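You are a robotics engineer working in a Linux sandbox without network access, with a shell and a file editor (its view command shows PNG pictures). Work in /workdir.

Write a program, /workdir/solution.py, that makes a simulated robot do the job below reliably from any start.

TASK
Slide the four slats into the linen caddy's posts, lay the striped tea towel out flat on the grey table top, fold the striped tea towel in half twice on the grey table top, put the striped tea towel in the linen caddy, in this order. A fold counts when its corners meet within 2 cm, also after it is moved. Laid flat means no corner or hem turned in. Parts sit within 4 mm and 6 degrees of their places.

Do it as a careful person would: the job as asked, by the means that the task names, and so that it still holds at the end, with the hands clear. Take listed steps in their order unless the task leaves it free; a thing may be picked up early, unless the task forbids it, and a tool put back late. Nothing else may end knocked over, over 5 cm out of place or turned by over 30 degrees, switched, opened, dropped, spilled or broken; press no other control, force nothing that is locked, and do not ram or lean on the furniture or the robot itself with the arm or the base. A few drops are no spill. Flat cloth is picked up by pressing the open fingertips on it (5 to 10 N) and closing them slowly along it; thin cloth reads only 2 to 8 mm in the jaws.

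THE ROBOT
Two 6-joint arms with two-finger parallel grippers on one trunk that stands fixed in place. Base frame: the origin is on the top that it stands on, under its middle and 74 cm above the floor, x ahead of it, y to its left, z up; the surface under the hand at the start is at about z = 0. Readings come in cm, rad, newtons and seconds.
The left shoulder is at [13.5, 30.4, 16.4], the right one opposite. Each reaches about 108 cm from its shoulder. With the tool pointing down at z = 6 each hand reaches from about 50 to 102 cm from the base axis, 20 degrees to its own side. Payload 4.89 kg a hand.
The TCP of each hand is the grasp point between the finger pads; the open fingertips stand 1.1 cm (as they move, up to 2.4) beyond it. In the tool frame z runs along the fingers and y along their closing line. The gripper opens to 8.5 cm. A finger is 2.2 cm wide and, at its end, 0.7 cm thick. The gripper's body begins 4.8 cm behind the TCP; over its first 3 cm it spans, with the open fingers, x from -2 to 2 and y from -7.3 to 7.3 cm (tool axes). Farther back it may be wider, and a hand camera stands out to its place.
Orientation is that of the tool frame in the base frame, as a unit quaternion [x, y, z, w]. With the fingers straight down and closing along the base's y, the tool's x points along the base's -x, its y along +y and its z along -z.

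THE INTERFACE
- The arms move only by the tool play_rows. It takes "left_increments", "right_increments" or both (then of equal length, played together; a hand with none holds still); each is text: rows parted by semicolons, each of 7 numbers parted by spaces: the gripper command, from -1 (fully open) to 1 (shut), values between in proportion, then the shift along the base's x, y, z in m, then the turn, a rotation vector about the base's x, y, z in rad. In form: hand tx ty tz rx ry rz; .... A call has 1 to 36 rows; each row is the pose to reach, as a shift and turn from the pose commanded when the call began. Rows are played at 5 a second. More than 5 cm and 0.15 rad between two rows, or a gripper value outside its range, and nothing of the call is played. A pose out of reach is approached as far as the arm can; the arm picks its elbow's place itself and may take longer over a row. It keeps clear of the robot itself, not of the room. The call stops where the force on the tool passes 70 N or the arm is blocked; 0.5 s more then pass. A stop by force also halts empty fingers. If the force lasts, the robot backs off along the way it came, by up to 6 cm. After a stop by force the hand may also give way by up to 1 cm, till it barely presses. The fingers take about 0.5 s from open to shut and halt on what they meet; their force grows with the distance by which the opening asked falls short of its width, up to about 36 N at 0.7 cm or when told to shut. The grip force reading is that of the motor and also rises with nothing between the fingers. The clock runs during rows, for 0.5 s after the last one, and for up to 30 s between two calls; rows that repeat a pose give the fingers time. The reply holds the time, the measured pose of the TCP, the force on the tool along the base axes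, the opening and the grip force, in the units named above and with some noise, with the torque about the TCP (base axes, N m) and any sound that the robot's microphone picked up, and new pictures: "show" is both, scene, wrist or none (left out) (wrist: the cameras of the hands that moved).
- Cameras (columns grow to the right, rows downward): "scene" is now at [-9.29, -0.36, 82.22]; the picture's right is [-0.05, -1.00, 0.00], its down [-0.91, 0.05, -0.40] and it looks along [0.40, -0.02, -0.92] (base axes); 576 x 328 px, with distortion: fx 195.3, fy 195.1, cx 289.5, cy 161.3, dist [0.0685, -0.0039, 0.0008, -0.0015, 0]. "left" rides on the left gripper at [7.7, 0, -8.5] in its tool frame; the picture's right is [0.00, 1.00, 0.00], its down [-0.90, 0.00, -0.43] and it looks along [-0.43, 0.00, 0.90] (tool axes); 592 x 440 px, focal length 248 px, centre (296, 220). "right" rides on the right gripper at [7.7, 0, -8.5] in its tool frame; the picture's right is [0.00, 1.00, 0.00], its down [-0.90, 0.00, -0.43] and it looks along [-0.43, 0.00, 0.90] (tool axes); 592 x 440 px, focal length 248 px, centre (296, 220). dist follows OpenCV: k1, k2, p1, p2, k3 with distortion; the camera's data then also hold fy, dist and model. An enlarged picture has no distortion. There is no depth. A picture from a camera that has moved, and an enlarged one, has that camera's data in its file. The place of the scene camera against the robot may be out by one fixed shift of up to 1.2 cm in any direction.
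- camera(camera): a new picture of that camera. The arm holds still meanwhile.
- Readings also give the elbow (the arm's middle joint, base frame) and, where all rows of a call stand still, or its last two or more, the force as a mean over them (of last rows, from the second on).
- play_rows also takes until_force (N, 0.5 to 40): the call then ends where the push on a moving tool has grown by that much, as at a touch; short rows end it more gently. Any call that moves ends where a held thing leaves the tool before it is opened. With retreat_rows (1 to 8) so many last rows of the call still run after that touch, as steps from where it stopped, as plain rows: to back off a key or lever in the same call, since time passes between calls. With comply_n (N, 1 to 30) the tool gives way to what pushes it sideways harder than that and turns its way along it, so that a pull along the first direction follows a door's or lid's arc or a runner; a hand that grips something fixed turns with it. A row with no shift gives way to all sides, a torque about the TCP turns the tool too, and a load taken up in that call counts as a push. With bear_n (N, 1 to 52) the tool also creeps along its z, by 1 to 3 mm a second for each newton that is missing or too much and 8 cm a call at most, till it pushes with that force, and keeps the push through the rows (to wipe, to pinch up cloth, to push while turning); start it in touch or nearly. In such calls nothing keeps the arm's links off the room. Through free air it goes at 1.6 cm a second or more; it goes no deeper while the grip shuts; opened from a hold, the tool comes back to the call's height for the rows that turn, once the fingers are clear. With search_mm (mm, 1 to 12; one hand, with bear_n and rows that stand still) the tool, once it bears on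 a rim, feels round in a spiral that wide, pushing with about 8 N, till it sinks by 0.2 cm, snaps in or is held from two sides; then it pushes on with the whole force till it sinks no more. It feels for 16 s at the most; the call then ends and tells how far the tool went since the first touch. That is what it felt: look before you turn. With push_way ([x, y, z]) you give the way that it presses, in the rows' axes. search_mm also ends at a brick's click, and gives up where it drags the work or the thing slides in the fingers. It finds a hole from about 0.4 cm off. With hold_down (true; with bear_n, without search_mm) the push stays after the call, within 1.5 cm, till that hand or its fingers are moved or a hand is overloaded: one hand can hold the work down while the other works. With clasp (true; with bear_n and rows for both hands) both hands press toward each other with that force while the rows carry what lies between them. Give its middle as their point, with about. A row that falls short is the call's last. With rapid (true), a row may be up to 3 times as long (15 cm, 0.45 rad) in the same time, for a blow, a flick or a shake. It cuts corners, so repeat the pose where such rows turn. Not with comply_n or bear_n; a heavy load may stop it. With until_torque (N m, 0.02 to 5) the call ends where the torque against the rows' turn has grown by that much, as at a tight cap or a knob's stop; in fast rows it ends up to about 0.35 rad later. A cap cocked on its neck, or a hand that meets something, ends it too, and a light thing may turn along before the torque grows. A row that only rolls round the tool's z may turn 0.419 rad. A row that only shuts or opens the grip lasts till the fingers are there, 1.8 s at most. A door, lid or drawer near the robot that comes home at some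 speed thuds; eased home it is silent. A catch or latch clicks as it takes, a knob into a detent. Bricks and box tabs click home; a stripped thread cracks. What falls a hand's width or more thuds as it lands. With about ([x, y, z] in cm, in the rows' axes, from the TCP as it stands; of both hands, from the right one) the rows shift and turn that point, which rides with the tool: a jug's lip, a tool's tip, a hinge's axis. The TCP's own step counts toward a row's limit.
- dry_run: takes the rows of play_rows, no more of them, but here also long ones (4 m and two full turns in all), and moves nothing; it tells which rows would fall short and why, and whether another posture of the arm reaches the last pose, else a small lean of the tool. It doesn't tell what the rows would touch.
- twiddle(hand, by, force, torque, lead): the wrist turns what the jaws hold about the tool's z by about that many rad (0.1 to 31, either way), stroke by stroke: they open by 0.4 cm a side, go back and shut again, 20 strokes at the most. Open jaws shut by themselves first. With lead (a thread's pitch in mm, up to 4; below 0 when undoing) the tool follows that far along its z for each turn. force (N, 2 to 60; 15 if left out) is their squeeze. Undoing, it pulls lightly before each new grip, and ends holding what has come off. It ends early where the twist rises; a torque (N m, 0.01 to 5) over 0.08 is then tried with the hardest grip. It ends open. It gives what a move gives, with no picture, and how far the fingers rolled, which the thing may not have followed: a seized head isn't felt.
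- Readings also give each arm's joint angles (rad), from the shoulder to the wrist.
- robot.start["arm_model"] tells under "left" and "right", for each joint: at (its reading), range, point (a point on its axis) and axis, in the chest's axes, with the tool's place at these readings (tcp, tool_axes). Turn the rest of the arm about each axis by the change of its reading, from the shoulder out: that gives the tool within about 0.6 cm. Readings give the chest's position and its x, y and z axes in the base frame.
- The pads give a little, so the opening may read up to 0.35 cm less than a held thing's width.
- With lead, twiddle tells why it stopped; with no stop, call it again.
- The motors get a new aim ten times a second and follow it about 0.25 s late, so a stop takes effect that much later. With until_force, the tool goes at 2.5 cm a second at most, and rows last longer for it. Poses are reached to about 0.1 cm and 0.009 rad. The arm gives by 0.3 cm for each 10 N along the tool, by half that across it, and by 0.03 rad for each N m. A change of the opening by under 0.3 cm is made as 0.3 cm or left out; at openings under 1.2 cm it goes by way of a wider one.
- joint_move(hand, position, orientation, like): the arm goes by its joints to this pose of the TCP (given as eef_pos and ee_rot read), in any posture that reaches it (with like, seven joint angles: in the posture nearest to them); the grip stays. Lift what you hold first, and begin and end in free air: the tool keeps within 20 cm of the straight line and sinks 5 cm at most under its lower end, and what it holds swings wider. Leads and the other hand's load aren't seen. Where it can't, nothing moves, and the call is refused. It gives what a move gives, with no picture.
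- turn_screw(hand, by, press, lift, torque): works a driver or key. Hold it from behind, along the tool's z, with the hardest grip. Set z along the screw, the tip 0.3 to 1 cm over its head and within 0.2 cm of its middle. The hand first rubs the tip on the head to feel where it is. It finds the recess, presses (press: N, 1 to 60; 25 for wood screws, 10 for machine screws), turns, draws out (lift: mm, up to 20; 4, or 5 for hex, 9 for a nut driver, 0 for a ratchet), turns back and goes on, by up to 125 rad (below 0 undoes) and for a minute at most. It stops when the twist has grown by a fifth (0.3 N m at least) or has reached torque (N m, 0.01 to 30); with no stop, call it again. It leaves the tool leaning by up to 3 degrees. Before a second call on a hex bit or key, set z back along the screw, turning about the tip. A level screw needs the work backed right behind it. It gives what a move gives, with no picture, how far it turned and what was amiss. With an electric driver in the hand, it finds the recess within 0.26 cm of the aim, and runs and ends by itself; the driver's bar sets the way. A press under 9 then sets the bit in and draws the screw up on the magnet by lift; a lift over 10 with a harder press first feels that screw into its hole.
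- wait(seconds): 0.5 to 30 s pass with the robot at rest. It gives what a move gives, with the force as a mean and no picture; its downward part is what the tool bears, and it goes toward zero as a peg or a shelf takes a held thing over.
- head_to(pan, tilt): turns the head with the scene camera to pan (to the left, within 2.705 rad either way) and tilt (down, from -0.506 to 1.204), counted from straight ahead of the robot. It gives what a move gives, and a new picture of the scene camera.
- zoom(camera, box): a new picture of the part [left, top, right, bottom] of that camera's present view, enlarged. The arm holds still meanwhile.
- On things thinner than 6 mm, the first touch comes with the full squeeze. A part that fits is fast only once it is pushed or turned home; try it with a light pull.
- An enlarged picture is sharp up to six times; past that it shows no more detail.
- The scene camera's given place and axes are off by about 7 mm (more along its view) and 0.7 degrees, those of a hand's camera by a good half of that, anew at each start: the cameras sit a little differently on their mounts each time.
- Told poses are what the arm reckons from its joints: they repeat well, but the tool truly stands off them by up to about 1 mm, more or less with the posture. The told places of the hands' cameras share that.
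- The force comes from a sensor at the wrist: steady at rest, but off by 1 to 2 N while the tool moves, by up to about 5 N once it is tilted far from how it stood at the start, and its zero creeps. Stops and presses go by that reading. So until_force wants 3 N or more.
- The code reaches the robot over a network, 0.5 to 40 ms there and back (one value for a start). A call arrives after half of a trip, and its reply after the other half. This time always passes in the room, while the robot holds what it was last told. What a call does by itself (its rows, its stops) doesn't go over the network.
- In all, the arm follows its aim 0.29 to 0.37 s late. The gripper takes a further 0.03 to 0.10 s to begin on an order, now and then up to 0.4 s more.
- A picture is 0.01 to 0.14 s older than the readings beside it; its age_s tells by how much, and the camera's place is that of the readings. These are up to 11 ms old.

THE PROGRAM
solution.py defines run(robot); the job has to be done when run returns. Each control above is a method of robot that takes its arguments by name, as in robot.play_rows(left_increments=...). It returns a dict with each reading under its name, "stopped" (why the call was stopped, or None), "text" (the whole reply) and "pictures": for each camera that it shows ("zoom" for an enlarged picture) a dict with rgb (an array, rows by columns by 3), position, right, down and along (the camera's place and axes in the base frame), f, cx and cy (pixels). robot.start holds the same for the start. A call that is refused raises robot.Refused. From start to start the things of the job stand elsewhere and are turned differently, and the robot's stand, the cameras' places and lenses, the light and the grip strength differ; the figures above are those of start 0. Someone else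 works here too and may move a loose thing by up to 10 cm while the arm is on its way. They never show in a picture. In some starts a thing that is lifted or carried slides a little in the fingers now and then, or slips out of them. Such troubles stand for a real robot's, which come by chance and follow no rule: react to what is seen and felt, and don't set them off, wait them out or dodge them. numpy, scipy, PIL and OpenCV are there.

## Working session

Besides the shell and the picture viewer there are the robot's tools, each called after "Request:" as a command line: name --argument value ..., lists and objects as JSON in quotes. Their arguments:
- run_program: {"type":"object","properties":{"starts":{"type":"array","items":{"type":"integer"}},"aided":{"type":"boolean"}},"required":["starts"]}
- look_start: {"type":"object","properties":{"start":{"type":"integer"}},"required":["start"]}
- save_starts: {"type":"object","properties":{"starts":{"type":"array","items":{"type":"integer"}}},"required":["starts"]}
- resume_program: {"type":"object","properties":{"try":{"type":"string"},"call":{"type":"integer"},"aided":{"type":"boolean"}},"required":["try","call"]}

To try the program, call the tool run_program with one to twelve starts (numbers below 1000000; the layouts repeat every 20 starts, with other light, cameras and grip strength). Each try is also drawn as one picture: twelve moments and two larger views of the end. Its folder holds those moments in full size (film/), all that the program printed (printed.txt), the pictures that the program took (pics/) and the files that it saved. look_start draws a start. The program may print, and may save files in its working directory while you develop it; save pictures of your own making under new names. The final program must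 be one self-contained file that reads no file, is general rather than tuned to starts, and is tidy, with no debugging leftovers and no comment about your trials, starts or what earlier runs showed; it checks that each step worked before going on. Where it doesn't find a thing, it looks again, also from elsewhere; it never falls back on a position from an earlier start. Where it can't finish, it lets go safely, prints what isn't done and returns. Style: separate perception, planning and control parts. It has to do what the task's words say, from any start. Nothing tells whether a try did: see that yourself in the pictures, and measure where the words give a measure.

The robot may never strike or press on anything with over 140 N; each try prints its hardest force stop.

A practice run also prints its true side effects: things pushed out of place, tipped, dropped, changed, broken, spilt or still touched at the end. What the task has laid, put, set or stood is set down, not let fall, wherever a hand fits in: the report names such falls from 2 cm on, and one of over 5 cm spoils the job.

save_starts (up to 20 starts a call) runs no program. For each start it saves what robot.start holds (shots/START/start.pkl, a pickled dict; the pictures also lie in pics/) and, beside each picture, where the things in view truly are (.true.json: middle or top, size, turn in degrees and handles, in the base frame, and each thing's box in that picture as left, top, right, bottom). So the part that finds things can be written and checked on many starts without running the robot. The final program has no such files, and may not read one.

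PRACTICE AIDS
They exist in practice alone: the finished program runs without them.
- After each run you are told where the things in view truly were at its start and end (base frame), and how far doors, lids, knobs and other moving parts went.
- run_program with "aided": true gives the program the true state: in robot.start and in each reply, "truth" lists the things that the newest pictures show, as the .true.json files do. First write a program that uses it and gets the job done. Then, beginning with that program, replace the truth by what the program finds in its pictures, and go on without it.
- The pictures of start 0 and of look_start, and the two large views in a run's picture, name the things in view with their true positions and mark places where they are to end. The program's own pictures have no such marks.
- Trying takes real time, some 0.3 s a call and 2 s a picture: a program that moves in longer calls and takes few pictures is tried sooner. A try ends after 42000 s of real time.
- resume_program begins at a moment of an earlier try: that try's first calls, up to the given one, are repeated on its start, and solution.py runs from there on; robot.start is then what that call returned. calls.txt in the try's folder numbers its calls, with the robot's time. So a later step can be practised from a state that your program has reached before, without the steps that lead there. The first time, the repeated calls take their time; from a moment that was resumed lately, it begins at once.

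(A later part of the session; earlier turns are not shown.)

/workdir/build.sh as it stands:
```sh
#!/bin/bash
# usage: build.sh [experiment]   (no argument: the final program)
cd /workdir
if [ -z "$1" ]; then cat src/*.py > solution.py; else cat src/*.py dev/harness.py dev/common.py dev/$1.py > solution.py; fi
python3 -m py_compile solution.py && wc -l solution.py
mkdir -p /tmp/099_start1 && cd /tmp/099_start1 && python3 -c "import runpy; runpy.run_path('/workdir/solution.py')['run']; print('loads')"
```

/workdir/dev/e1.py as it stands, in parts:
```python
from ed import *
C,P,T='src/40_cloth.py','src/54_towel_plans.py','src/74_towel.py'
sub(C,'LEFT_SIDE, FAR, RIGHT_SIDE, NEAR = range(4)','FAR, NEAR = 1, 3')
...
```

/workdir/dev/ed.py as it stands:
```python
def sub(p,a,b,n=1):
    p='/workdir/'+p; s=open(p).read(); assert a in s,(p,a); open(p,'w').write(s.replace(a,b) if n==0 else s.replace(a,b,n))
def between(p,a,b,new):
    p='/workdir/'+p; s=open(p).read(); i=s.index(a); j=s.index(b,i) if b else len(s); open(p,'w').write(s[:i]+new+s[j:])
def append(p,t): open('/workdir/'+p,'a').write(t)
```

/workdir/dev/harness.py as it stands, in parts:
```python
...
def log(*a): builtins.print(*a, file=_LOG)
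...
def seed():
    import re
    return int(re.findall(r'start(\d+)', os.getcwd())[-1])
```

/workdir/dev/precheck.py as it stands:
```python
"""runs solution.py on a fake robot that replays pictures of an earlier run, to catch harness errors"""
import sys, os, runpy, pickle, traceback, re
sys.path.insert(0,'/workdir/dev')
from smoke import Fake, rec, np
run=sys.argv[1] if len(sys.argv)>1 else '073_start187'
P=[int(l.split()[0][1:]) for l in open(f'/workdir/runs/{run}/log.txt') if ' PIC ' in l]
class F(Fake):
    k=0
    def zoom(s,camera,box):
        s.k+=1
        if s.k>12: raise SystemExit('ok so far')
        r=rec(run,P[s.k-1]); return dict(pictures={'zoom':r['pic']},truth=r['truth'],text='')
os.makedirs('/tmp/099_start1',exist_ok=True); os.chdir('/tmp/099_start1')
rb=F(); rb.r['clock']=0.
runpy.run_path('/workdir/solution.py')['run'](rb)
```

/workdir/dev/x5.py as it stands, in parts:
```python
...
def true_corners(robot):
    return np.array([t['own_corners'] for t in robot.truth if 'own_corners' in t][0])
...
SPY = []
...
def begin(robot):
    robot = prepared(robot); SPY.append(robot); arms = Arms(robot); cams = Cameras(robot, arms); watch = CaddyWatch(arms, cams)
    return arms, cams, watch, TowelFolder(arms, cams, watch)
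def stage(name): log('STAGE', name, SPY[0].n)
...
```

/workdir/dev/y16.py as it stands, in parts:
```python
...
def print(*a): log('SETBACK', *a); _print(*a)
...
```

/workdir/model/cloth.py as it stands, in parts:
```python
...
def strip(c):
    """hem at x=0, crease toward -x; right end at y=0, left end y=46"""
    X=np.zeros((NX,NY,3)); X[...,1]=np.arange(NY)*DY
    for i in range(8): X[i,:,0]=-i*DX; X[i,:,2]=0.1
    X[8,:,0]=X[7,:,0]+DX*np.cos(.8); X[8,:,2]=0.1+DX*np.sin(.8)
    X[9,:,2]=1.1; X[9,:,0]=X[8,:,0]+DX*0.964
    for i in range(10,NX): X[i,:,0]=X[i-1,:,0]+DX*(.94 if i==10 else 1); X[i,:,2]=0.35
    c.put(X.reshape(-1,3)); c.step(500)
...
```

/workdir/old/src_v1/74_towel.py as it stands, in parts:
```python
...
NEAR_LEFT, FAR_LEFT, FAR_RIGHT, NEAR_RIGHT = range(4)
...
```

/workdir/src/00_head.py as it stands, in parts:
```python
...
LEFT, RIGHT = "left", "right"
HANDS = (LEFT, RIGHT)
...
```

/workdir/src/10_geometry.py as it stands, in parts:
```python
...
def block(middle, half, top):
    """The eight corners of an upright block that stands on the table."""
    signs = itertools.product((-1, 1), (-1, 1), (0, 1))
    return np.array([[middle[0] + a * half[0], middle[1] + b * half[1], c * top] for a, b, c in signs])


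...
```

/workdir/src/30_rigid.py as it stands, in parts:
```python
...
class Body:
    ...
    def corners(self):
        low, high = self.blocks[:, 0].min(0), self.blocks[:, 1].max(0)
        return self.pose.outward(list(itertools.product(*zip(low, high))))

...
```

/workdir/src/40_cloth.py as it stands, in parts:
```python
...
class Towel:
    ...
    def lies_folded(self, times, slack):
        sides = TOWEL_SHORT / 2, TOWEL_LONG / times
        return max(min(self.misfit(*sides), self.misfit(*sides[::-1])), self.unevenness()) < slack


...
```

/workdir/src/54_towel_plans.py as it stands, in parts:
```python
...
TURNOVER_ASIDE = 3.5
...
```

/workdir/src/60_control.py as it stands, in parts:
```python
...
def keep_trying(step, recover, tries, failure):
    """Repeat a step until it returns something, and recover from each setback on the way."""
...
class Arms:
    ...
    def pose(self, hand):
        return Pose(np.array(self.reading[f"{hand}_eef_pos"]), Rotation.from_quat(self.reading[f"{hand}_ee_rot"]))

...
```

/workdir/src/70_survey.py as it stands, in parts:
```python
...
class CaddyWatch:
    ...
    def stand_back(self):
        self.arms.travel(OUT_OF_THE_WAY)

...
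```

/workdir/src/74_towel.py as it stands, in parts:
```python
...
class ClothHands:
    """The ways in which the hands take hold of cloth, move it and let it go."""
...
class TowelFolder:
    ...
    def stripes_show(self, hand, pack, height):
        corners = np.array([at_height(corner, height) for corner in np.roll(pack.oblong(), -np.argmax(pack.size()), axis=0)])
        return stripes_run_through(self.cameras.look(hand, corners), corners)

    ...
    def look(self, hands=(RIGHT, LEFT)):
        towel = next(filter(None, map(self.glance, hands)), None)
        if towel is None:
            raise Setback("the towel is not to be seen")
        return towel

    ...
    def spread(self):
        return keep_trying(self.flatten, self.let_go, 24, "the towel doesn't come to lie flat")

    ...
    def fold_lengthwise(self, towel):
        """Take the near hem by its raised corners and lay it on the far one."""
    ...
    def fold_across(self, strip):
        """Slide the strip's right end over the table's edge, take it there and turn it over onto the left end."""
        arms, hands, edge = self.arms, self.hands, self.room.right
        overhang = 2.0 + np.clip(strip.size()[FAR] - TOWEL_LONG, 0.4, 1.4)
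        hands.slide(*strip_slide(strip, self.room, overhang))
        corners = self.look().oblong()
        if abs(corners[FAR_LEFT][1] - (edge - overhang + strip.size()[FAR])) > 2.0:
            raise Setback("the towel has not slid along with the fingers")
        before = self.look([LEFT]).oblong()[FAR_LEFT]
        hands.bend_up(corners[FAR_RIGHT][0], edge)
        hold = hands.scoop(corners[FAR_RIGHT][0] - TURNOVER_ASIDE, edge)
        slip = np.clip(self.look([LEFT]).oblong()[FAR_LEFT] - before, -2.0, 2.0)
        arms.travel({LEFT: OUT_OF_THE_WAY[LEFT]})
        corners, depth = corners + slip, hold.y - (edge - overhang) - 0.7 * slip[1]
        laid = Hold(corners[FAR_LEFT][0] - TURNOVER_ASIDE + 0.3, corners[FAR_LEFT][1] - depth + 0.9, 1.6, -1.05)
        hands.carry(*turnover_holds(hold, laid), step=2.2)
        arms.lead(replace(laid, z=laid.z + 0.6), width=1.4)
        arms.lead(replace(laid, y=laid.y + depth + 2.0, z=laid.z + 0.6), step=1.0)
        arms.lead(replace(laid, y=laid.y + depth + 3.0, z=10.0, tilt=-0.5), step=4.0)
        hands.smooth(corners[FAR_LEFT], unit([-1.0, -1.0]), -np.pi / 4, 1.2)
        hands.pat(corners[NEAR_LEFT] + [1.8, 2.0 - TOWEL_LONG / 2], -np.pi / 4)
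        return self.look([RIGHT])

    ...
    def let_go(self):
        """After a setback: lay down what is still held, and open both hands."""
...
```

View /workdir/v/a.png

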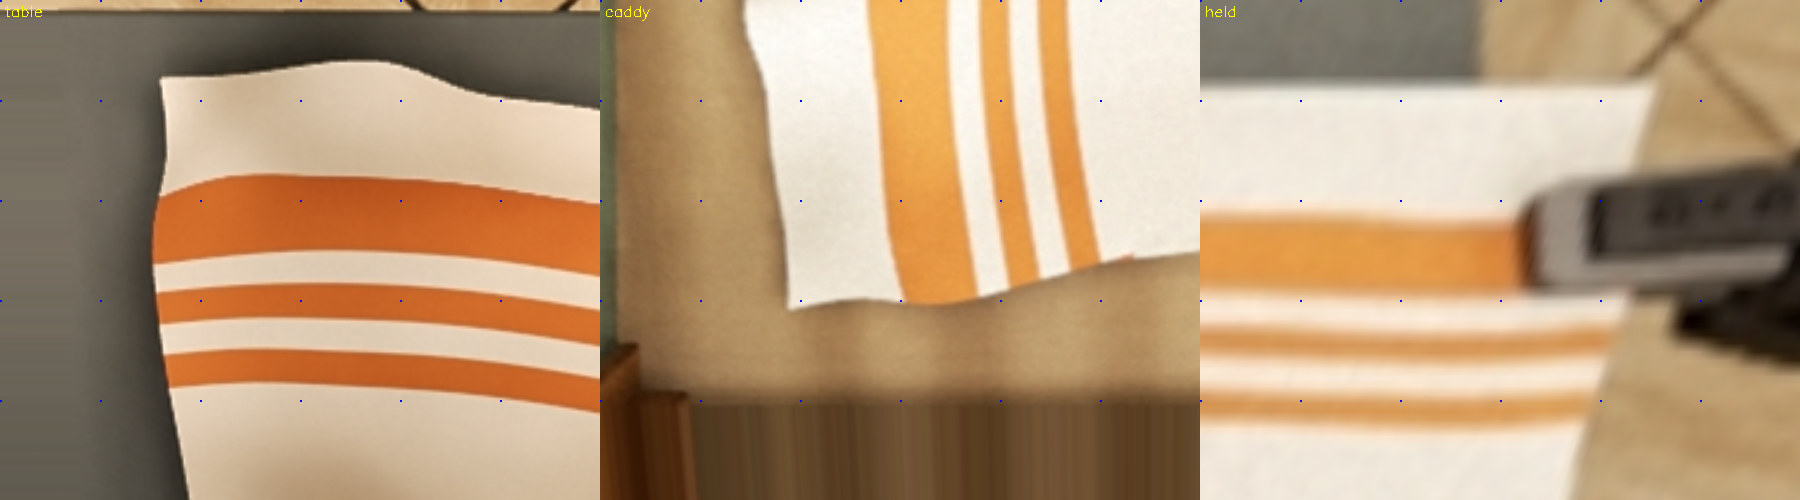

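```bash
cd /workdir && cat > dev/t73.py <<'EOF'
import glob,re,ast,sys,numpy as np
np.set_printoptions(precision=1,suppress=True,linewidth=200,floatmode='fixed',sign=' ')
g=lambda x: np.array(ast.literal_eval(x[x.index('([['):])[0])
A=[]
for run in sys.argv[1:]:
  for f in sorted(glob.glob(f'runs/{run}*/log.txt')):
    L=[x for x in open(f) if ' PIC ' in x and '([[' in x]
    for i,l in enumerate(L):
        if 'PIC right' in l and 'stripes_show' in l:
            c=g(l); held=g(L[i-2]); flat=g(L[i-4])
            o=np.argsort(flat[:,1]); R,B=o[:2],o[2:]
            R=R[np.argsort(flat[R,2])]; B=B[np.argsort(flat[B,2])]
            b=c[B].mean(0)
            nx=[x for x in L[i:] if 'PIC left' in x and 'stripes_show' in x]
            e=g(nx[-1]) if nx else c
            sp=lambda c: np.linalg.norm(c[:,None]-c,axis=-1).max()
            print(f[5:17],'outer',(c[R[0]]-b),'inner',(c[R[1]]-b),'base top-bottom',(c[B[1]]-c[B[0]])[:2],'held inner-outer',(held[R[1]]-held[R[0]]),'base moved',(b-held[B].mean(0))[:2],'spread %.1f > %.1f'%(sp(c),sp(e)))
            A.append(np.r_[c[R[0]]-b,c[R[1]]-b])
print(np.median(A,0),np.std(A,0))
EOF
python3 dev/t73.py 112 113; python3 dev/t73.py 087 088
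```

```text
112_start237 outer [-2.6  0.6  1.5] inner [-2.5  1.2 -0.1] base top-bottom [ 0.4 -0.7] held inner-outer [ 0.0 -0.4  1.4] base moved [ 0.5 -1.1] spread 3.2 > 3.2
112_start238 outer [ 0.1  0.5  0.4] inner [ 0.0  1.0  0.3] base top-bottom [-0.3 -0.2] held inner-outer [ 0.1 -0.4  0.3] base moved [ 0.2 -0.2] spread 1.1 > 1.2
112_start239 outer [ 0.5  0.7  0.6] inner [-0.1  0.8  0.1] base top-bottom [ 0.6 -0.1] held inner-outer [-0.4 -0.1  0.8] base moved [ 0.1  0.1] spread 1.2 > 1.0
112_start240 outer [-0.3  0.8  0.4] inner [-0.5  0.6  0.3] base top-bottom [ 0.0  0.1] held inner-outer [ 0.0  0.1  0.2] base moved [-0.1  0.0] spread 1.1 > 1.0
112_start241 outer [-0.4  0.6  0.4] inner [-0.5  1.2  0.1] base top-bottom [ 0.1 -0.1] held inner-outer [ 0.2 -0.2  0.4] base moved [ 0.4  0.0] spread 1.4 > 1.7
112_start242 outer [ 0.4 -0.3  1.1] inner [-0.2  0.2  0.3] base top-bottom [ 0.0  0.0] held inner-outer [-0.2  0.0  1.2] base moved [ 0.2 -0.1] spread 1.3 > 1.2
112_start243 outer [ 0.7  0.3  0.6] inner [ 0.5  0.2  0.4] base top-bottom [ 0.1  0.1] held inner-outer [ 0.1  0.4  0.7] base moved [-0.1 -0.1] spread 1.1 > 0.8
112_start244 outer [ 0.1  0.8  0.7] inner [-0.0  0.2  0.2] base top-bottom [-0.3  0.3] held inner-outer [ 0.1  0.7  1.1] base moved [ 0.1 -0.2] spread 1.1 > 0.9
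112_start245 outer [ 0.8  1.1  0.4] inner [-0.0  0.9  0.1] base top-bottom [-0.1  0.1] held inner-outer [-0.3  0.5  0.5] base moved [ 0.0  0.1] spread 1.5 > 1.4
112_start246 outer [ 0.7  0.1  0.4] inner [ 0.8  0.1  0.3] base top-bottom [-0.4 -0.2] held inner-outer [ 0.2  0.0  0.5] base moved [ 0.2 -0.1] spread 1.0 > 0.8
112_start247 outer [ 0.2  1.1  0.8] inner [ 0.1  0.8  0.4] base top-bottom [ 0.3  0.1] held inner-outer [ 0.1  0.6  1.0] base moved [ 0.1  0.1] spread 1.6 > 1.1
112_start248 outer [ 0.0  1.0  0.4] inner [ 0.0  1.1  0.2] base top-bottom [ 0.1 -0.2] held inner-outer [ 0.2 -0.2  0.3] base moved [ 0.2 -0.1] spread 1.2 > 1.4
113_start217 outer [ 1.0  1.4  0.2] inner [-0.2 -0.5  0.2] base top-bottom [ 0.2  0.2] held inner-outer [ 0.1  0.6  1.2] base moved [ 0.2  0.2] spread 2.2 > 2.2
[ 0.2  0.7  0.4 -0.0  0.8  0.2] [ 0.9  0.4  0.3  0.8  0.5  0.1]
087_start202 outer [-0.6 -0.6  0.7] inner [-1.0 -0.3  0.4] base top-bottom [-0.1  0.0] held inner-outer [ 0.1  0.3  0.1] base moved [ 0.2 -0.1] spread 1.2 > 1.8
087_start203 outer [-0.7 -0.9  1.1] inner [-0.9 -0.5  0.4] base top-bottom [-0.2 -0.4] held inner-outer [-0.2 -0.2  0.2] base moved [-0.1  0.0] spread 1.8 > 1.8
087_start206 outer [-0.8  0.8  0.9] inner [ 0.8 -0.5  0.9] base top-bottom [ 0.5  0.6] held inner-outer [ 1.9  0.3 -0.3] base moved [ 0.3  0.4] spread 2.0 > 1.6
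087_start208 outer [ 0.5 -0.6  0.3] inner [ 0.4 -0.9  0.2] base top-bottom [ 0.1  0.1] held inner-outer [ 0.1  0.3  0.0] base moved [ 0.0  0.0] spread 1.0 > 1.4
087_start209 outer [ 0.6 -0.1  1.1] inner [ 0.2 -0.1  0.2] base top-bottom [ 0.0 -0.1] held inner-outer [-0.5  0.2  0.1] base moved [ 0.1 -0.3] spread 1.4 > 1.8
087_start210 outer [-0.1 -0.9  0.9] inner [-0.1 -0.4  0.5] base top-bottom [-0.1 -0.2] held inner-outer [ 0.0 -0.1  0.1] base moved [-1.2 -4.5] spread 1.4 > 2.3
087_start211 outer [-0.3 -0.7  0.8] inner [-0.5 -0.7  0.3] base top-bottom [-0.2 -0.2] held inner-outer [-0.1  0.1  0.1] base moved [ 0.1  0.0] spread 1.3 > 2.3
087_start213 outer [-0.1 -0.6  0.7] inner [-0.3 -0.2  0.3] base top-bottom [-0.2 -0.2] held inner-outer [ 0.0 -0.2  0.1] base moved [ 0.1 -0.3] spread 1.1 > 2.2
088_start214 outer [ 0.8  0.5  0.2] inner [ 0.0 -0.1  0.2] base top-bottom [ 0.0 -0.4] held inner-outer [-0.8 -0.6  0.0] base moved [ 0.0  0.0] spread 1.1 > 1.2
088_start215 outer [ 0.2  0.2  1.0] inner [ 0.2  0.8  0.3] base top-bottom [-0.1 -0.1] held inner-outer [ 0.0  0.4 -0.7] base moved [-0.0  0.0] spread 1.1 > 1.4
088_start217 outer [ 0.0  0.8  0.7] inner [-0.3  0.6  0.3] base top-bottom [ 0.2  0.2] held inner-outer [-0.2 -0.3 -0.5] base moved [ 0.1 -0.3] spread 1.2 > 1.3
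088_start218 outer [ 0.4  0.8  0.4] inner [ 0.3  1.0  0.2] base top-bottom [ 0.1 -0.4] held inner-outer [ 0.0  0.2 -0.2] base moved [-0.5 -0.3] spread 1.2 > 1.1
088_start219 outer [ 0.7  0.9  0.2] inner [-0.4  0.4  0.1] base top-bottom [-0.2 -0.3] held inner-outer [-0.8  0.5  0.0] base moved [ 0.1  0.1] spread 1.3 > 1.0
088_start220 outer [ 0.2  0.6  0.8] inner [-0.2  0.8  0.1] base top-bottom [-0.2 -0.5] held inner-outer [-0.4  0.2 -0.7] base moved [ 0.0  0.0] spread 1.2 > 1.0
088_start222 outer [ 0.1  1.3  0.2] inner [ 0.6  0.9  0.4] base top-bottom [ 0.4  0.3] held inner-outer [ 0.5  0.4 -0.2] base moved [ 0.1  0.0] spread 1.4 > 1.0
088_start223 outer [ 0.9  0.6  0.8] inner [ 0.5  0.3  0.2] base top-bottom [ 0.1 -0.2] held inner-outer [-0.4 -0.3 -0.5] base moved [ 0.0  0.0] spread 1.3 > 1.0
088_start224 outer [-0.5  0.7  0.6] inner [-0.8  1.0  0.2] base top-bottom [ 0.0 -0.3] held inner-outer [-0.3  0.4 -0.4] base moved [-0.3 -0.2] spread 1.4 > 1.4
088_start225 outer [ 1.6  0.1  0.5] inner [ 0.7 -0.2  0.2] base top-bottom [-0.1  0.0] held inner-outer [-0.4  0.5  0.8] base moved [ 0.1  0.1] spread 1.7 > 1.7
[ 0.1  0.4  0.7 -0.1 -0.1  0.3] [ 0.6  0.7  0.3  0.5  0.6  0.2]
```

```bash
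cd /workdir && python3 - <<'EOF'
import sys; sys.path.insert(0,'/workdir/dev')
from ed import *
sub('src/74_towel.py','- TURNOVER_ASIDE + 0.3, corners[FAR_LEFT][1] - depth + 0.9,','- TURNOVER_ASIDE + 0.2, corners[FAR_LEFT][1] - depth + 0.4,')
EOF
cat > dev/y17.py <<'EOF'
T0 = time.time()
class TooSlow(Exception): pass
def minutes(): return (time.time() - T0) / 60
V = [0]
def truth_now(tag):
    SPY[1].look('scene', block((55, -35), (20, 40), 1)); log('TRUE', tag, true_corners(SPY[0]).tolist())
_bend, _smooth, _scoop = ClothHands.bend_up, ClothHands.smooth, ClothHands.scoop
def bend_up(self, x, edge):
    truth_now('slid')
    if V[0] != 1: _bend(self, x, edge); truth_now('bent')
def smooth(self, *a):
    truth_now('released'); _smooth(self, *a); truth_now('smoothed')
ClothHands.bend_up, ClothHands.smooth = bend_up, smooth
def bending_holds(hold):
    return [replace(hold, x=hold.x - 1.55 * (1 - np.cos(angle)), z=hold.z + 1.55 * np.sin(angle), bank=-angle)
            for angle in ((1.15, 0.35) if V[0] == 0 else (0.75, 0.1))]
_print = print
def print(*a): log('SETBACK', *a)
def go(robot):
    arms, cams, watch, f = begin(robot)
    keep_trying(watch.get_bearings, watch.stand_back, 3, "the caddy can't be located")
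    for h in HANDS: log('CORR', h, *cams.corrections[h])
    log('CADDY', *watch.caddy.pose.place, watch.caddy.pose.yaw)
    fetch = f.fetch
    def timed(*a):
        if minutes() > 44: raise TooSlow()
        return fetch(*a)
    f.fetch = timed
    try:
        for k in range(6):
            V[0] = (seed() + k) % 3; log('TEST', dict(variant=V[0], k=k))
            try:
                flat = f.spread(); stage('flat'); strip = f.fold_lengthwise(flat); stage('fold1')
                if not strip.lies_folded(1, 1.6): log('SETBACK fold1'); continue
                pack = f.fold_across(strip); f.stripes_show(RIGHT, pack, 1.0); stage('fold2')
            except Setback as e: log('SETBACK', e); f.let_go()
    except TooSlow: pass
    watch.stand_back()
EOF
./build.sh y17 && python3 dev/precheck.py 2>&1 | tail -3; grep -n "def get_bearings" -A32 src/70_survey.py
```

```text
2257 solution.py
loads
ok so far
22:    def get_bearings(self):
23-        """Find the caddy and calibrate both hand cameras on it."""
24-        self.arms.grip(HANDS, SLAT_OPENING)
25-        self.search()
26-        for hand in HANDS:
27-            self.calibrate(hand)
28-        return self.caddy
29-
30-    def stand_back(self):
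31-        self.arms.travel(OUT_OF_THE_WAY)
32-
33-    def seated(self, caddy=None):
34-        return [slots(caddy or self.caddy)[side] for side in sorted(self.filled)]
35-
36-    def overview(self):
37-        self.arms.travel(OUT_OF_SIGHT)
38-        return self.cameras.look("scene", WORK_AREA)
39-
40-    def view_from(self, hand, pose, points):
41-        self.arms.travel(OUT_OF_THE_WAY | {hand: pose})
42-        self.arms.rest()
43-        return self.cameras.look(hand, points)
44-
45-    def search(self):
46-        """Find the caddy roughly: from the head, or failing that from a hand."""
47-        caddy = spot_caddy(self.overview())
48-        for y in (10.0, 35.0, -15.0):
49-            caddy = caddy or spot_caddy(self.view_from(LEFT, viewpoint([45.0, y, 0.0], 0.0, 0.1, 46.0), WORK_AREA))
50-        if caddy is None:
51-            raise Setback("the caddy is not to be seen")
52-        self.caddy = self.turned_like_before(caddy)
53-
54-    def turned_like_before(self, caddy):
```

Request:
run_program --starts '[249,250,251,252,253,254,255,256,257,258,259,260]' --aided true

```text
start 249: the program ran to its end; ended at 1039 s after 476 calls; force stops 0; side effects: none; picture: runs/114_start249/film.png
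truly, at the start (base frame, cm): linen caddy middle [40.5, 7.5, 3.2], turned 90.0 degrees; long green slat middle [38.7, 22.7, 3.3], turned -179.0 degrees; short green slat middle [38.7, 26.1, 3.3], turned -179.0 degrees; short green slat middle [38.6, 29.5, 3.3], turned -179.0 degrees; long green slat middle [38.6, 32.9, 3.3], turned -179.0 degrees; striped tea towel middle [39.3, -27.4, 2.1], its own corners [[27.4, -29.8, 0.1], [30.9, -20.3, 0.1], [36.0, -20.1, 0.1], [48.1, -34.0, 0.1]], 21% lying open; grey table top top [22.0, -11.0, 0.0], turned 90.0 degrees; linen caddy top [40.5, 7.5, 0.8], turned 90.0 degrees; slat rack middle [38.6, 27.8, 1.1], turned 91.0 degrees
truly, at the end (base frame, cm): linen caddy middle [40.5, 7.5, 3.2], turned 90.0 degrees; long green slat middle [38.7, 22.7, 3.3], turned -179.0 degrees; short green slat middle [38.7, 26.1, 3.3], turned -179.0 degrees; short green slat middle [38.6, 29.5, 3.3], turned -179.0 degrees; long green slat middle [38.6, 32.9, 3.3], turned -179.0 degrees; striped tea towel middle [51.5, -37.9, 0.5], its own corners [[59.1, -28.6, 0.4], [59.1, -28.1, 0.4], [59.0, -26.7, 0.1], [58.9, -26.8, 0.3]], 26% lying open; grey table top top [22.0, -11.0, 0.0], turned 90.0 degrees; linen caddy top [40.5, 7.5, 0.8], turned 90.0 degrees; slat rack middle [38.6, 27.8, 1.1], turned 91.0 degrees

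start 250: the program ran to its end; ended at 1006 s after 451 calls; force stops 0; side effects: none; picture: runs/114_start250/film.png
truly, at the start (base frame, cm): linen caddy middle [45.5, 7.5, 3.2], turned 90.0 degrees; long green slat middle [42.0, 23.6, 3.3], turned 176.0 degrees; short green slat middle [42.3, 27.0, 3.3], turned 176.0 degrees; short green slat middle [42.5, 30.4, 3.3], turned 176.0 degrees; long green slat middle [42.8, 33.8, 3.3], turned 176.0 degrees; striped tea towel middle [44.3, -27.4, 2.1], its own corners [[32.4, -29.8, 0.1], [35.9, -20.3, 0.1], [41.0, -20.1, 0.1], [53.1, -34.0, 0.1]], 21% lying open; grey table top top [27.0, -11.0, 0.0], turned 90.0 degrees; linen caddy top [45.5, 7.5, 0.8], turned 90.0 degrees; slat rack middle [42.4, 28.7, 1.1], turned 86.0 degrees
truly, at the end (base frame, cm): linen caddy middle [45.5, 7.5, 3.2], turned 90.0 degrees; long green slat middle [42.0, 23.6, 3.3], turned 176.0 degrees; short green slat middle [42.3, 27.0, 3.3], turned 176.0 degrees; short green slat middle [42.5, 30.4, 3.3], turned 176.0 degrees; long green slat middle [42.8, 33.8, 3.3], turned 176.0 degrees; striped tea towel middle [47.8, -36.5, 0.2], its own corners [[62.7, -12.8, 1.3], [32.3, -14.4, 1.2], [33.2, -59.2, 1.2], [64.1, -58.3, 0.7]], 99% lying open; grey table top top [27.0, -11.0, 0.0], turned 90.0 degrees; linen caddy top [45.5, 7.5, 0.8], turned 90.0 degrees; slat rack middle [42.4, 28.7, 1.1], turned 86.0 degrees

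start 251: the program ran to its end; ended at 930 s after 384 calls; force stops 0; side effects: none; picture: runs/114_start251/film.png
truly, at the start (base frame, cm): linen caddy middle [45.5, 7.5, 3.2], turned 90.0 degrees; long green slat middle [42.6, 23.5, 3.3], turned -174.0 degrees; short green slat middle [42.3, 26.9, 3.3], turned -174.0 degrees; short green slat middle [41.9, 30.3, 3.3], turned -174.0 degrees; long green slat middle [41.6, 33.7, 3.3], turned -174.0 degrees; striped tea towel middle [44.3, -27.4, 2.1], its own corners [[32.4, -29.8, 0.1], [35.9, -20.3, 0.1], [41.0, -20.1, 0.1], [53.1, -34.0, 0.1]], 21% lying open; grey table top top [27.0, -11.0, 0.0], turned 90.0 degrees; linen caddy top [45.5, 7.5, 0.8], turned 90.0 degrees; slat rack middle [42.1, 28.6, 1.1], turned 96.0 degrees
truly, at the end (base frame, cm): linen caddy middle [45.5, 7.5, 3.2], turned 90.0 degrees; long green slat middle [42.6, 23.5, 3.3], turned -174.0 degrees; short green slat middle [42.3, 26.9, 3.3], turned -174.0 degrees; short green slat middle [41.9, 30.3, 3.3], turned -174.0 degrees; long green slat middle [41.6, 33.7, 3.3], turned -174.0 degrees; striped tea towel middle [36.5, -21.7, 0.7], its own corners [[55.2, -32.1, 1.0], [29.5, -47.9, 0.6], [47.7, -8.7, 0.1], [30.7, -1.4, 6.5]], 56% lying open; grey table top top [27.0, -11.0, 0.0], turned 90.0 degrees; linen caddy top [45.5, 7.5, 0.8], turned 90.0 degrees; slat rack middle [42.1, 28.6, 1.1], turned 96.0 degrees

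start 252: the program ran to its end; ended at 313 s after 148 calls; force stops 0; side effects: striped tea towel is still touched; picture: runs/114_start252/film.png
truly, at the start (base frame, cm): linen caddy middle [50.5, 7.5, 3.2], turned 90.0 degrees; long green slat middle [52.8, 23.3, 3.3], turned 177.0 degrees; short green slat middle [52.9, 26.7, 3.3], turned 177.0 degrees; short green slat middle [53.1, 30.1, 3.3], turned 177.0 degrees; long green slat middle [53.3, 33.5, 3.3], turned 177.0 degrees; striped tea towel middle [49.3, -27.4, 2.1], its own corners [[37.4, -29.8, 0.1], [40.9, -20.3, 0.1], [46.0, -20.1, 0.1], [58.1, -34.0, 0.1]], 21% lying open; grey table top top [32.0, -11.0, 0.0], turned 90.0 degrees; linen caddy top [50.5, 7.5, 0.8], turned 90.0 degrees; slat rack middle [53.0, 28.4, 1.1], turned 87.0 degrees
truly, at the end (base frame, cm): linen caddy middle [50.5, 7.5, 3.2], turned 90.0 degrees; long green slat middle [52.8, 23.3, 3.3], turned 177.0 degrees; short green slat middle [52.9, 26.7, 3.3], turned 177.0 degrees; short green slat middle [53.1, 30.1, 3.3], turned 177.0 degrees; long green slat middle [53.3, 33.5, 3.3], turned 177.0 degrees; striped tea towel middle [61.6, -48.9, 0.5], its own corners [[68.2, -72.1, -0.8], [68.9, -72.1, 0.1], [67.0, -26.3, 0.2], [67.1, -26.4, 0.1]], 46% lying open; grey table top top [32.0, -11.0, 0.0], turned 90.0 degrees; linen caddy top [50.5, 7.5, 0.8], turned 90.0 degrees

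start 253: the program ran to its end; ended at 859 s after 362 calls; force stops 0; side effects: none; picture: runs/114_start253/film.png
truly, at the start (base frame, cm): linen caddy middle [49.4, 6.6, 3.2], turned 89.0 degrees; long green slat middle [48.6, 23.6, 3.3], turned 171.0 degrees; short green slat middle [49.1, 27.0, 3.3], turned 171.0 degrees; short green slat middle [49.6, 30.4, 3.3], turned 171.0 degrees; long green slat middle [50.1, 33.7, 3.3], turned 171.0 degrees; striped tea towel middle [44.3, -27.4, 2.1], its own corners [[32.4, -29.8, 0.1], [35.9, -20.3, 0.1], [41.0, -20.1, 0.1], [53.1, -34.0, 0.1]], 21% lying open; grey table top top [27.0, -11.0, 0.0], turned 90.0 degrees; linen caddy top [49.4, 6.6, 0.8], turned 89.0 degrees; slat rack middle [49.4, 28.7, 1.1], turned 81.0 degrees
truly, at the end (base frame, cm): linen caddy middle [49.4, 6.6, 3.2], turned 89.0 degrees; long green slat middle [48.6, 23.6, 3.3], turned 171.0 degrees; short green slat middle [49.1, 27.0, 3.3], turned 171.0 degrees; short green slat middle [49.6, 30.4, 3.3], turned 171.0 degrees; long green slat middle [50.1, 33.7, 3.3], turned 171.0 degrees; striped tea towel middle [42.1, -36.2, 0.5], its own corners [[51.0, -27.3, 0.2], [28.6, -18.2, 0.1], [30.8, -58.4, 0.1], [58.8, -54.7, 1.8]], 73% lying open; grey table top top [27.0, -11.0, 0.0], turned 90.0 degrees; linen caddy top [49.4, 6.6, 0.8], turned 89.0 degrees; slat rack middle [49.4, 28.7, 1.1], turned 81.0 degrees

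start 254: the program ran to its end; ended at 269 s after 119 calls; force stops 0; side effects: striped tea towel is still touched; picture: runs/114_start254/film.png
truly, at the start (base frame, cm): linen caddy middle [50.5, 7.5, 3.2], turned 90.0 degrees; long green slat middle [52.5, 23.0, 3.3], turned 176.0 degrees; short green slat middle [52.8, 26.4, 3.3], turned 176.0 degrees; short green slat middle [53.0, 29.8, 3.3], turned 176.0 degrees; long green slat middle [53.3, 33.2, 3.3], turned 176.0 degrees; striped tea towel middle [49.3, -27.4, 2.1], its own corners [[37.4, -29.8, 0.1], [40.9, -20.3, 0.1], [46.0, -20.1, 0.1], [58.1, -34.0, 0.1]], 21% lying open; grey table top top [32.0, -11.0, 0.0], turned 90.0 degrees; linen caddy top [50.5, 7.5, 0.8], turned 90.0 degrees; slat rack middle [52.9, 28.1, 1.1], turned 86.0 degrees
truly, at the end (base frame, cm): linen caddy middle [50.5, 7.5, 3.2], turned 90.0 degrees; long green slat middle [52.5, 23.0, 3.3], turned 176.0 degrees; short green slat middle [52.8, 26.4, 3.3], turned 176.0 degrees; short green slat middle [53.0, 29.8, 3.3], turned 176.0 degrees; long green slat middle [53.3, 33.2, 3.3], turned 176.0 degrees; striped tea towel middle [60.9, -49.2, 0.4], its own corners [[68.4, -72.6, -0.3], [67.9, -72.4, -0.4], [66.6, -26.8, 0.2], [66.4, -27.0, 0.3]], 47% lying open; grey table top top [32.0, -11.0, 0.0], turned 90.0 degrees; linen caddy top [50.5, 7.5, 0.8], turned 90.0 degrees

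start 255: the program ran to its end; ended at 942 s after 399 calls; force stops 0; side effects: none; picture: runs/114_start255/film.png
truly, at the start (base frame, cm): linen caddy middle [45.5, 7.5, 3.2], turned 90.0 degrees; long green slat middle [43.8, 22.6, 3.3], turned -179.0 degrees; short green slat middle [43.7, 26.0, 3.3], turned -179.0 degrees; short green slat middle [43.6, 29.4, 3.3], turned -179.0 degrees; long green slat middle [43.6, 32.8, 3.3], turned -179.0 degrees; striped tea towel middle [44.3, -27.4, 2.1], its own corners [[32.4, -29.8, 0.1], [35.9, -20.3, 0.1], [41.0, -20.1, 0.1], [53.1, -34.0, 0.1]], 21% lying open; grey table top top [27.0, -11.0, 0.0], turned 90.0 degrees; linen caddy top [45.5, 7.5, 0.8], turned 90.0 degrees; slat rack middle [43.7, 27.7, 1.1], turned 91.0 degrees
truly, at the end (base frame, cm): linen caddy middle [45.5, 7.5, 3.2], turned 90.0 degrees; long green slat middle [43.8, 22.6, 3.3], turned -179.0 degrees; short green slat middle [43.7, 26.0, 3.3], turned -179.0 degrees; short green slat middle [43.6, 29.4, 3.3], turned -179.0 degrees; long green slat middle [43.6, 32.8, 3.3], turned -179.0 degrees; striped tea towel middle [40.9, -55.0, 1.6], its own corners [[45.2, -66.8, 0.1], [46.6, -64.8, 0.1], [47.2, -62.5, 1.2], [44.2, -67.0, 2.0]], 17% lying open; grey table top top [27.0, -11.0, 0.0], turned 90.0 degrees; linen caddy top [45.5, 7.5, 0.8], turned 90.0 degrees; slat rack middle [43.7, 27.7, 1.1], turned 91.0 degrees

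start 256: the program ran to its end; ended at 892 s after 373 calls; force stops 0; side effects: none; picture: runs/114_start256/film.png
truly, at the start (base frame, cm): linen caddy middle [45.5, 7.5, 3.2], turned 90.0 degrees; long green slat middle [46.4, 24.2, 3.3], turned 180.0 degrees; short green slat middle [46.4, 27.6, 3.3], turned 180.0 degrees; short green slat middle [46.4, 31.0, 3.3], turned 180.0 degrees; long green slat middle [46.5, 34.4, 3.3], turned 180.0 degrees; striped tea towel middle [44.3, -27.4, 2.1], its own corners [[32.4, -29.8, 0.1], [35.9, -20.3, 0.1], [41.0, -20.1, 0.1], [53.1, -34.0, 0.1]], 21% lying open; grey table top top [27.0, -11.0, 0.0], turned 90.0 degrees; linen caddy top [45.5, 7.5, 0.8], turned 90.0 degrees; slat rack middle [46.4, 29.3, 1.1], turned 90.0 degrees
truly, at the end (base frame, cm): linen caddy middle [45.5, 7.5, 3.2], turned 90.0 degrees; long green slat middle [46.4, 24.2, 3.3], turned 180.0 degrees; short green slat middle [46.4, 27.6, 3.3], turned 180.0 degrees; short green slat middle [46.4, 31.0, 3.3], turned 180.0 degrees; long green slat middle [46.5, 34.4, 3.3], turned 180.0 degrees; striped tea towel middle [46.9, -36.7, 0.2], its own corners [[62.2, -60.7, 0.1], [33.6, -57.7, 1.6], [33.4, -16.0, 0.6], [61.9, -14.6, 0.1]], 95% lying open; grey table top top [27.0, -11.0, 0.0], turned 90.0 degrees; linen caddy top [45.5, 7.5, 0.8], turned 90.0 degrees; slat rack middle [46.4, 29.3, 1.1], turned 90.0 degrees

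start 257: the program ran to its end; ended at 938 s after 403 calls; force stops 0; side effects: none; picture: runs/114_start257/film.png
truly, at the start (base frame, cm): linen caddy middle [45.5, 7.5, 3.2], turned 90.0 degrees; long green slat middle [43.5, 23.1, 3.3], turned 179.0 degrees; short green slat middle [43.6, 26.5, 3.3], turned 179.0 degrees; short green slat middle [43.6, 29.9, 3.3], turned 179.0 degrees; long green slat middle [43.6, 33.3, 3.3], turned 179.0 degrees; striped tea towel middle [44.3, -27.4, 2.1], its own corners [[32.4, -29.8, 0.1], [35.9, -20.3, 0.1], [41.0, -20.1, 0.1], [53.1, -34.0, 0.1]], 21% lying open; grey table top top [27.0, -11.0, 0.0], turned 90.0 degrees; linen caddy top [45.5, 7.5, 0.8], turned 90.0 degrees; slat rack middle [43.6, 28.2, 1.1], turned 89.0 degrees
truly, at the end (base frame, cm): linen caddy middle [45.5, 7.5, 3.2], turned 90.0 degrees; long green slat middle [43.5, 23.1, 3.3], turned 179.0 degrees; short green slat middle [43.6, 26.5, 3.3], turned 179.0 degrees; short green slat middle [43.6, 29.9, 3.3], turned 179.0 degrees; long green slat middle [43.6, 33.3, 3.3], turned 179.0 degrees; striped tea towel middle [56.5, -38.6, 0.4], its own corners [[64.4, -27.3, 0.6], [63.7, -28.1, 0.4], [63.7, -27.8, 0.2], [63.9, -27.9, 0.1]], 27% lying open; grey table top top [27.0, -11.0, 0.0], turned 90.0 degrees; linen caddy top [45.5, 7.5, 0.8], turned 90.0 degrees; slat rack middle [43.6, 28.2, 1.1], turned 89.0 degrees

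start 258: the program ran to its end; ended at 988 s after 435 calls; force stops 0; side effects: none; picture: runs/114_start258/film.png
truly, at the start (base frame, cm): linen caddy middle [45.5, 7.5, 3.2], turned 90.0 degrees; long green slat middle [45.8, 23.0, 3.3], turned -177.0 degrees; short green slat middle [45.6, 26.4, 3.3], turned -177.0 degrees; short green slat middle [45.5, 29.8, 3.3], turned -177.0 degrees; long green slat middle [45.3, 33.2, 3.3], turned -177.0 degrees; striped tea towel middle [44.3, -27.4, 2.1], its own corners [[32.4, -29.8, 0.1], [35.9, -20.3, 0.1], [41.0, -20.1, 0.1], [53.1, -34.0, 0.1]], 21% lying open; grey table top top [27.0, -11.0, 0.0], turned 90.0 degrees; linen caddy top [45.5, 7.5, 0.8], turned 90.0 degrees; slat rack middle [45.6, 28.1, 1.1], turned 93.0 degrees
truly, at the end (base frame, cm): linen caddy middle [45.5, 7.5, 3.2], turned 90.0 degrees; long green slat middle [45.8, 23.0, 3.3], turned -177.0 degrees; short green slat middle [45.6, 26.4, 3.3], turned -177.0 degrees; short green slat middle [45.5, 29.8, 3.3], turned -177.0 degrees; long green slat middle [45.3, 33.2, 3.3], turned -177.0 degrees; striped tea towel middle [48.3, -38.8, 0.1], its own corners [[34.6, -14.0, 0.1], [65.7, -17.1, 0.3], [61.3, -62.8, 0.1], [30.5, -58.7, 0.7]], 100% lying open; grey table top top [27.0, -11.0, 0.0], turned 90.0 degrees; linen caddy top [45.5, 7.5, 0.8], turned 90.0 degrees; slat rack middle [45.6, 28.1, 1.1], turned 93.0 degrees

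start 259: the program ran to its end; ended at 995 s after 452 calls; force stops 0; side effects: none; picture: runs/114_start259/film.png
truly, at the start (base frame, cm): linen caddy middle [49.2, 6.7, 3.2], turned 93.0 degrees; long green slat middle [49.6, 23.0, 3.3], turned 179.0 degrees; short green slat middle [49.6, 26.4, 3.3], turned 179.0 degrees; short green slat middle [49.6, 29.8, 3.3], turned 179.0 degrees; long green slat middle [49.7, 33.2, 3.3], turned 179.0 degrees; striped tea towel middle [44.3, -27.4, 2.1], its own corners [[32.4, -29.8, 0.1], [35.9, -20.3, 0.1], [41.0, -20.1, 0.1], [53.1, -34.0, 0.1]], 21% lying open; grey table top top [27.0, -11.0, 0.0], turned 90.0 degrees; linen caddy top [49.2, 6.7, 0.8], turned 93.0 degrees; slat rack middle [49.6, 28.1, 1.1], turned 89.0 degrees
truly, at the end (base frame, cm): linen caddy middle [49.2, 6.7, 3.2], turned 93.0 degrees; long green slat middle [49.6, 23.0, 3.3], turned 179.0 degrees; short green slat middle [49.6, 26.4, 3.3], turned 179.0 degrees; short green slat middle [49.6, 29.8, 3.3], turned 179.0 degrees; long green slat middle [49.7, 33.2, 3.3], turned 179.0 degrees; striped tea towel middle [47.1, -37.3, 0.2], its own corners [[62.3, -60.9, 0.1], [32.7, -59.2, 1.9], [34.3, -15.5, 0.1], [61.5, -16.3, 1.4]], 97% lying open; grey table top top [27.0, -11.0, 0.0], turned 90.0 degrees; linen caddy top [49.2, 6.7, 0.8], turned 93.0 degrees; slat rack middle [49.6, 28.1, 1.1], turned 89.0 degrees

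start 260: the program ran to its end; ended at 939 s after 425 calls; force stops 0; side effects: none; picture: runs/114_start260/film.png
truly, at the start (base frame, cm): linen caddy middle [49.2, 16.6, 3.2], turned 97.0 degrees; long green slat middle [45.5, 32.9, 3.3], turned 180.0 degrees; short green slat middle [45.5, 36.3, 3.3], turned 180.0 degrees; short green slat middle [45.5, 39.7, 3.3], turned 180.0 degrees; long green slat middle [45.5, 43.1, 3.3], turned 180.0 degrees; striped tea towel middle [44.3, -17.4, 2.1], its own corners [[32.4, -19.8, 0.1], [35.9, -10.3, 0.1], [41.0, -10.1, 0.1], [53.1, -24.0, 0.1]], 21% lying open; grey table top top [27.0, -1.0, 0.0], turned 90.0 degrees; linen caddy top [49.2, 16.6, 0.8], turned 97.0 degrees; slat rack middle [45.5, 38.0, 1.1], turned 90.0 degrees
truly, at the end (base frame, cm): linen caddy middle [49.2, 16.6, 3.2], turned 97.0 degrees; long green slat middle [45.5, 32.9, 3.3], turned 180.0 degrees; short green slat middle [45.5, 36.3, 3.3], turned 180.0 degrees; short green slat middle [45.5, 39.7, 3.3], turned 180.0 degrees; long green slat middle [45.5, 43.1, 3.3], turned 180.0 degrees; striped tea towel middle [47.6, -36.9, 0.2], its own corners [[33.5, -12.9, 1.1], [64.1, -15.2, 0.9], [60.7, -60.7, 0.5], [30.7, -57.3, 0.5]], 98% lying open; grey table top top [27.0, -1.0, 0.0], turned 90.0 degrees; linen caddy top [49.2, 16.6, 0.8], turned 97.0 degrees; slat rack middle [45.5, 38.0, 1.1], turned 90.0 degrees
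```

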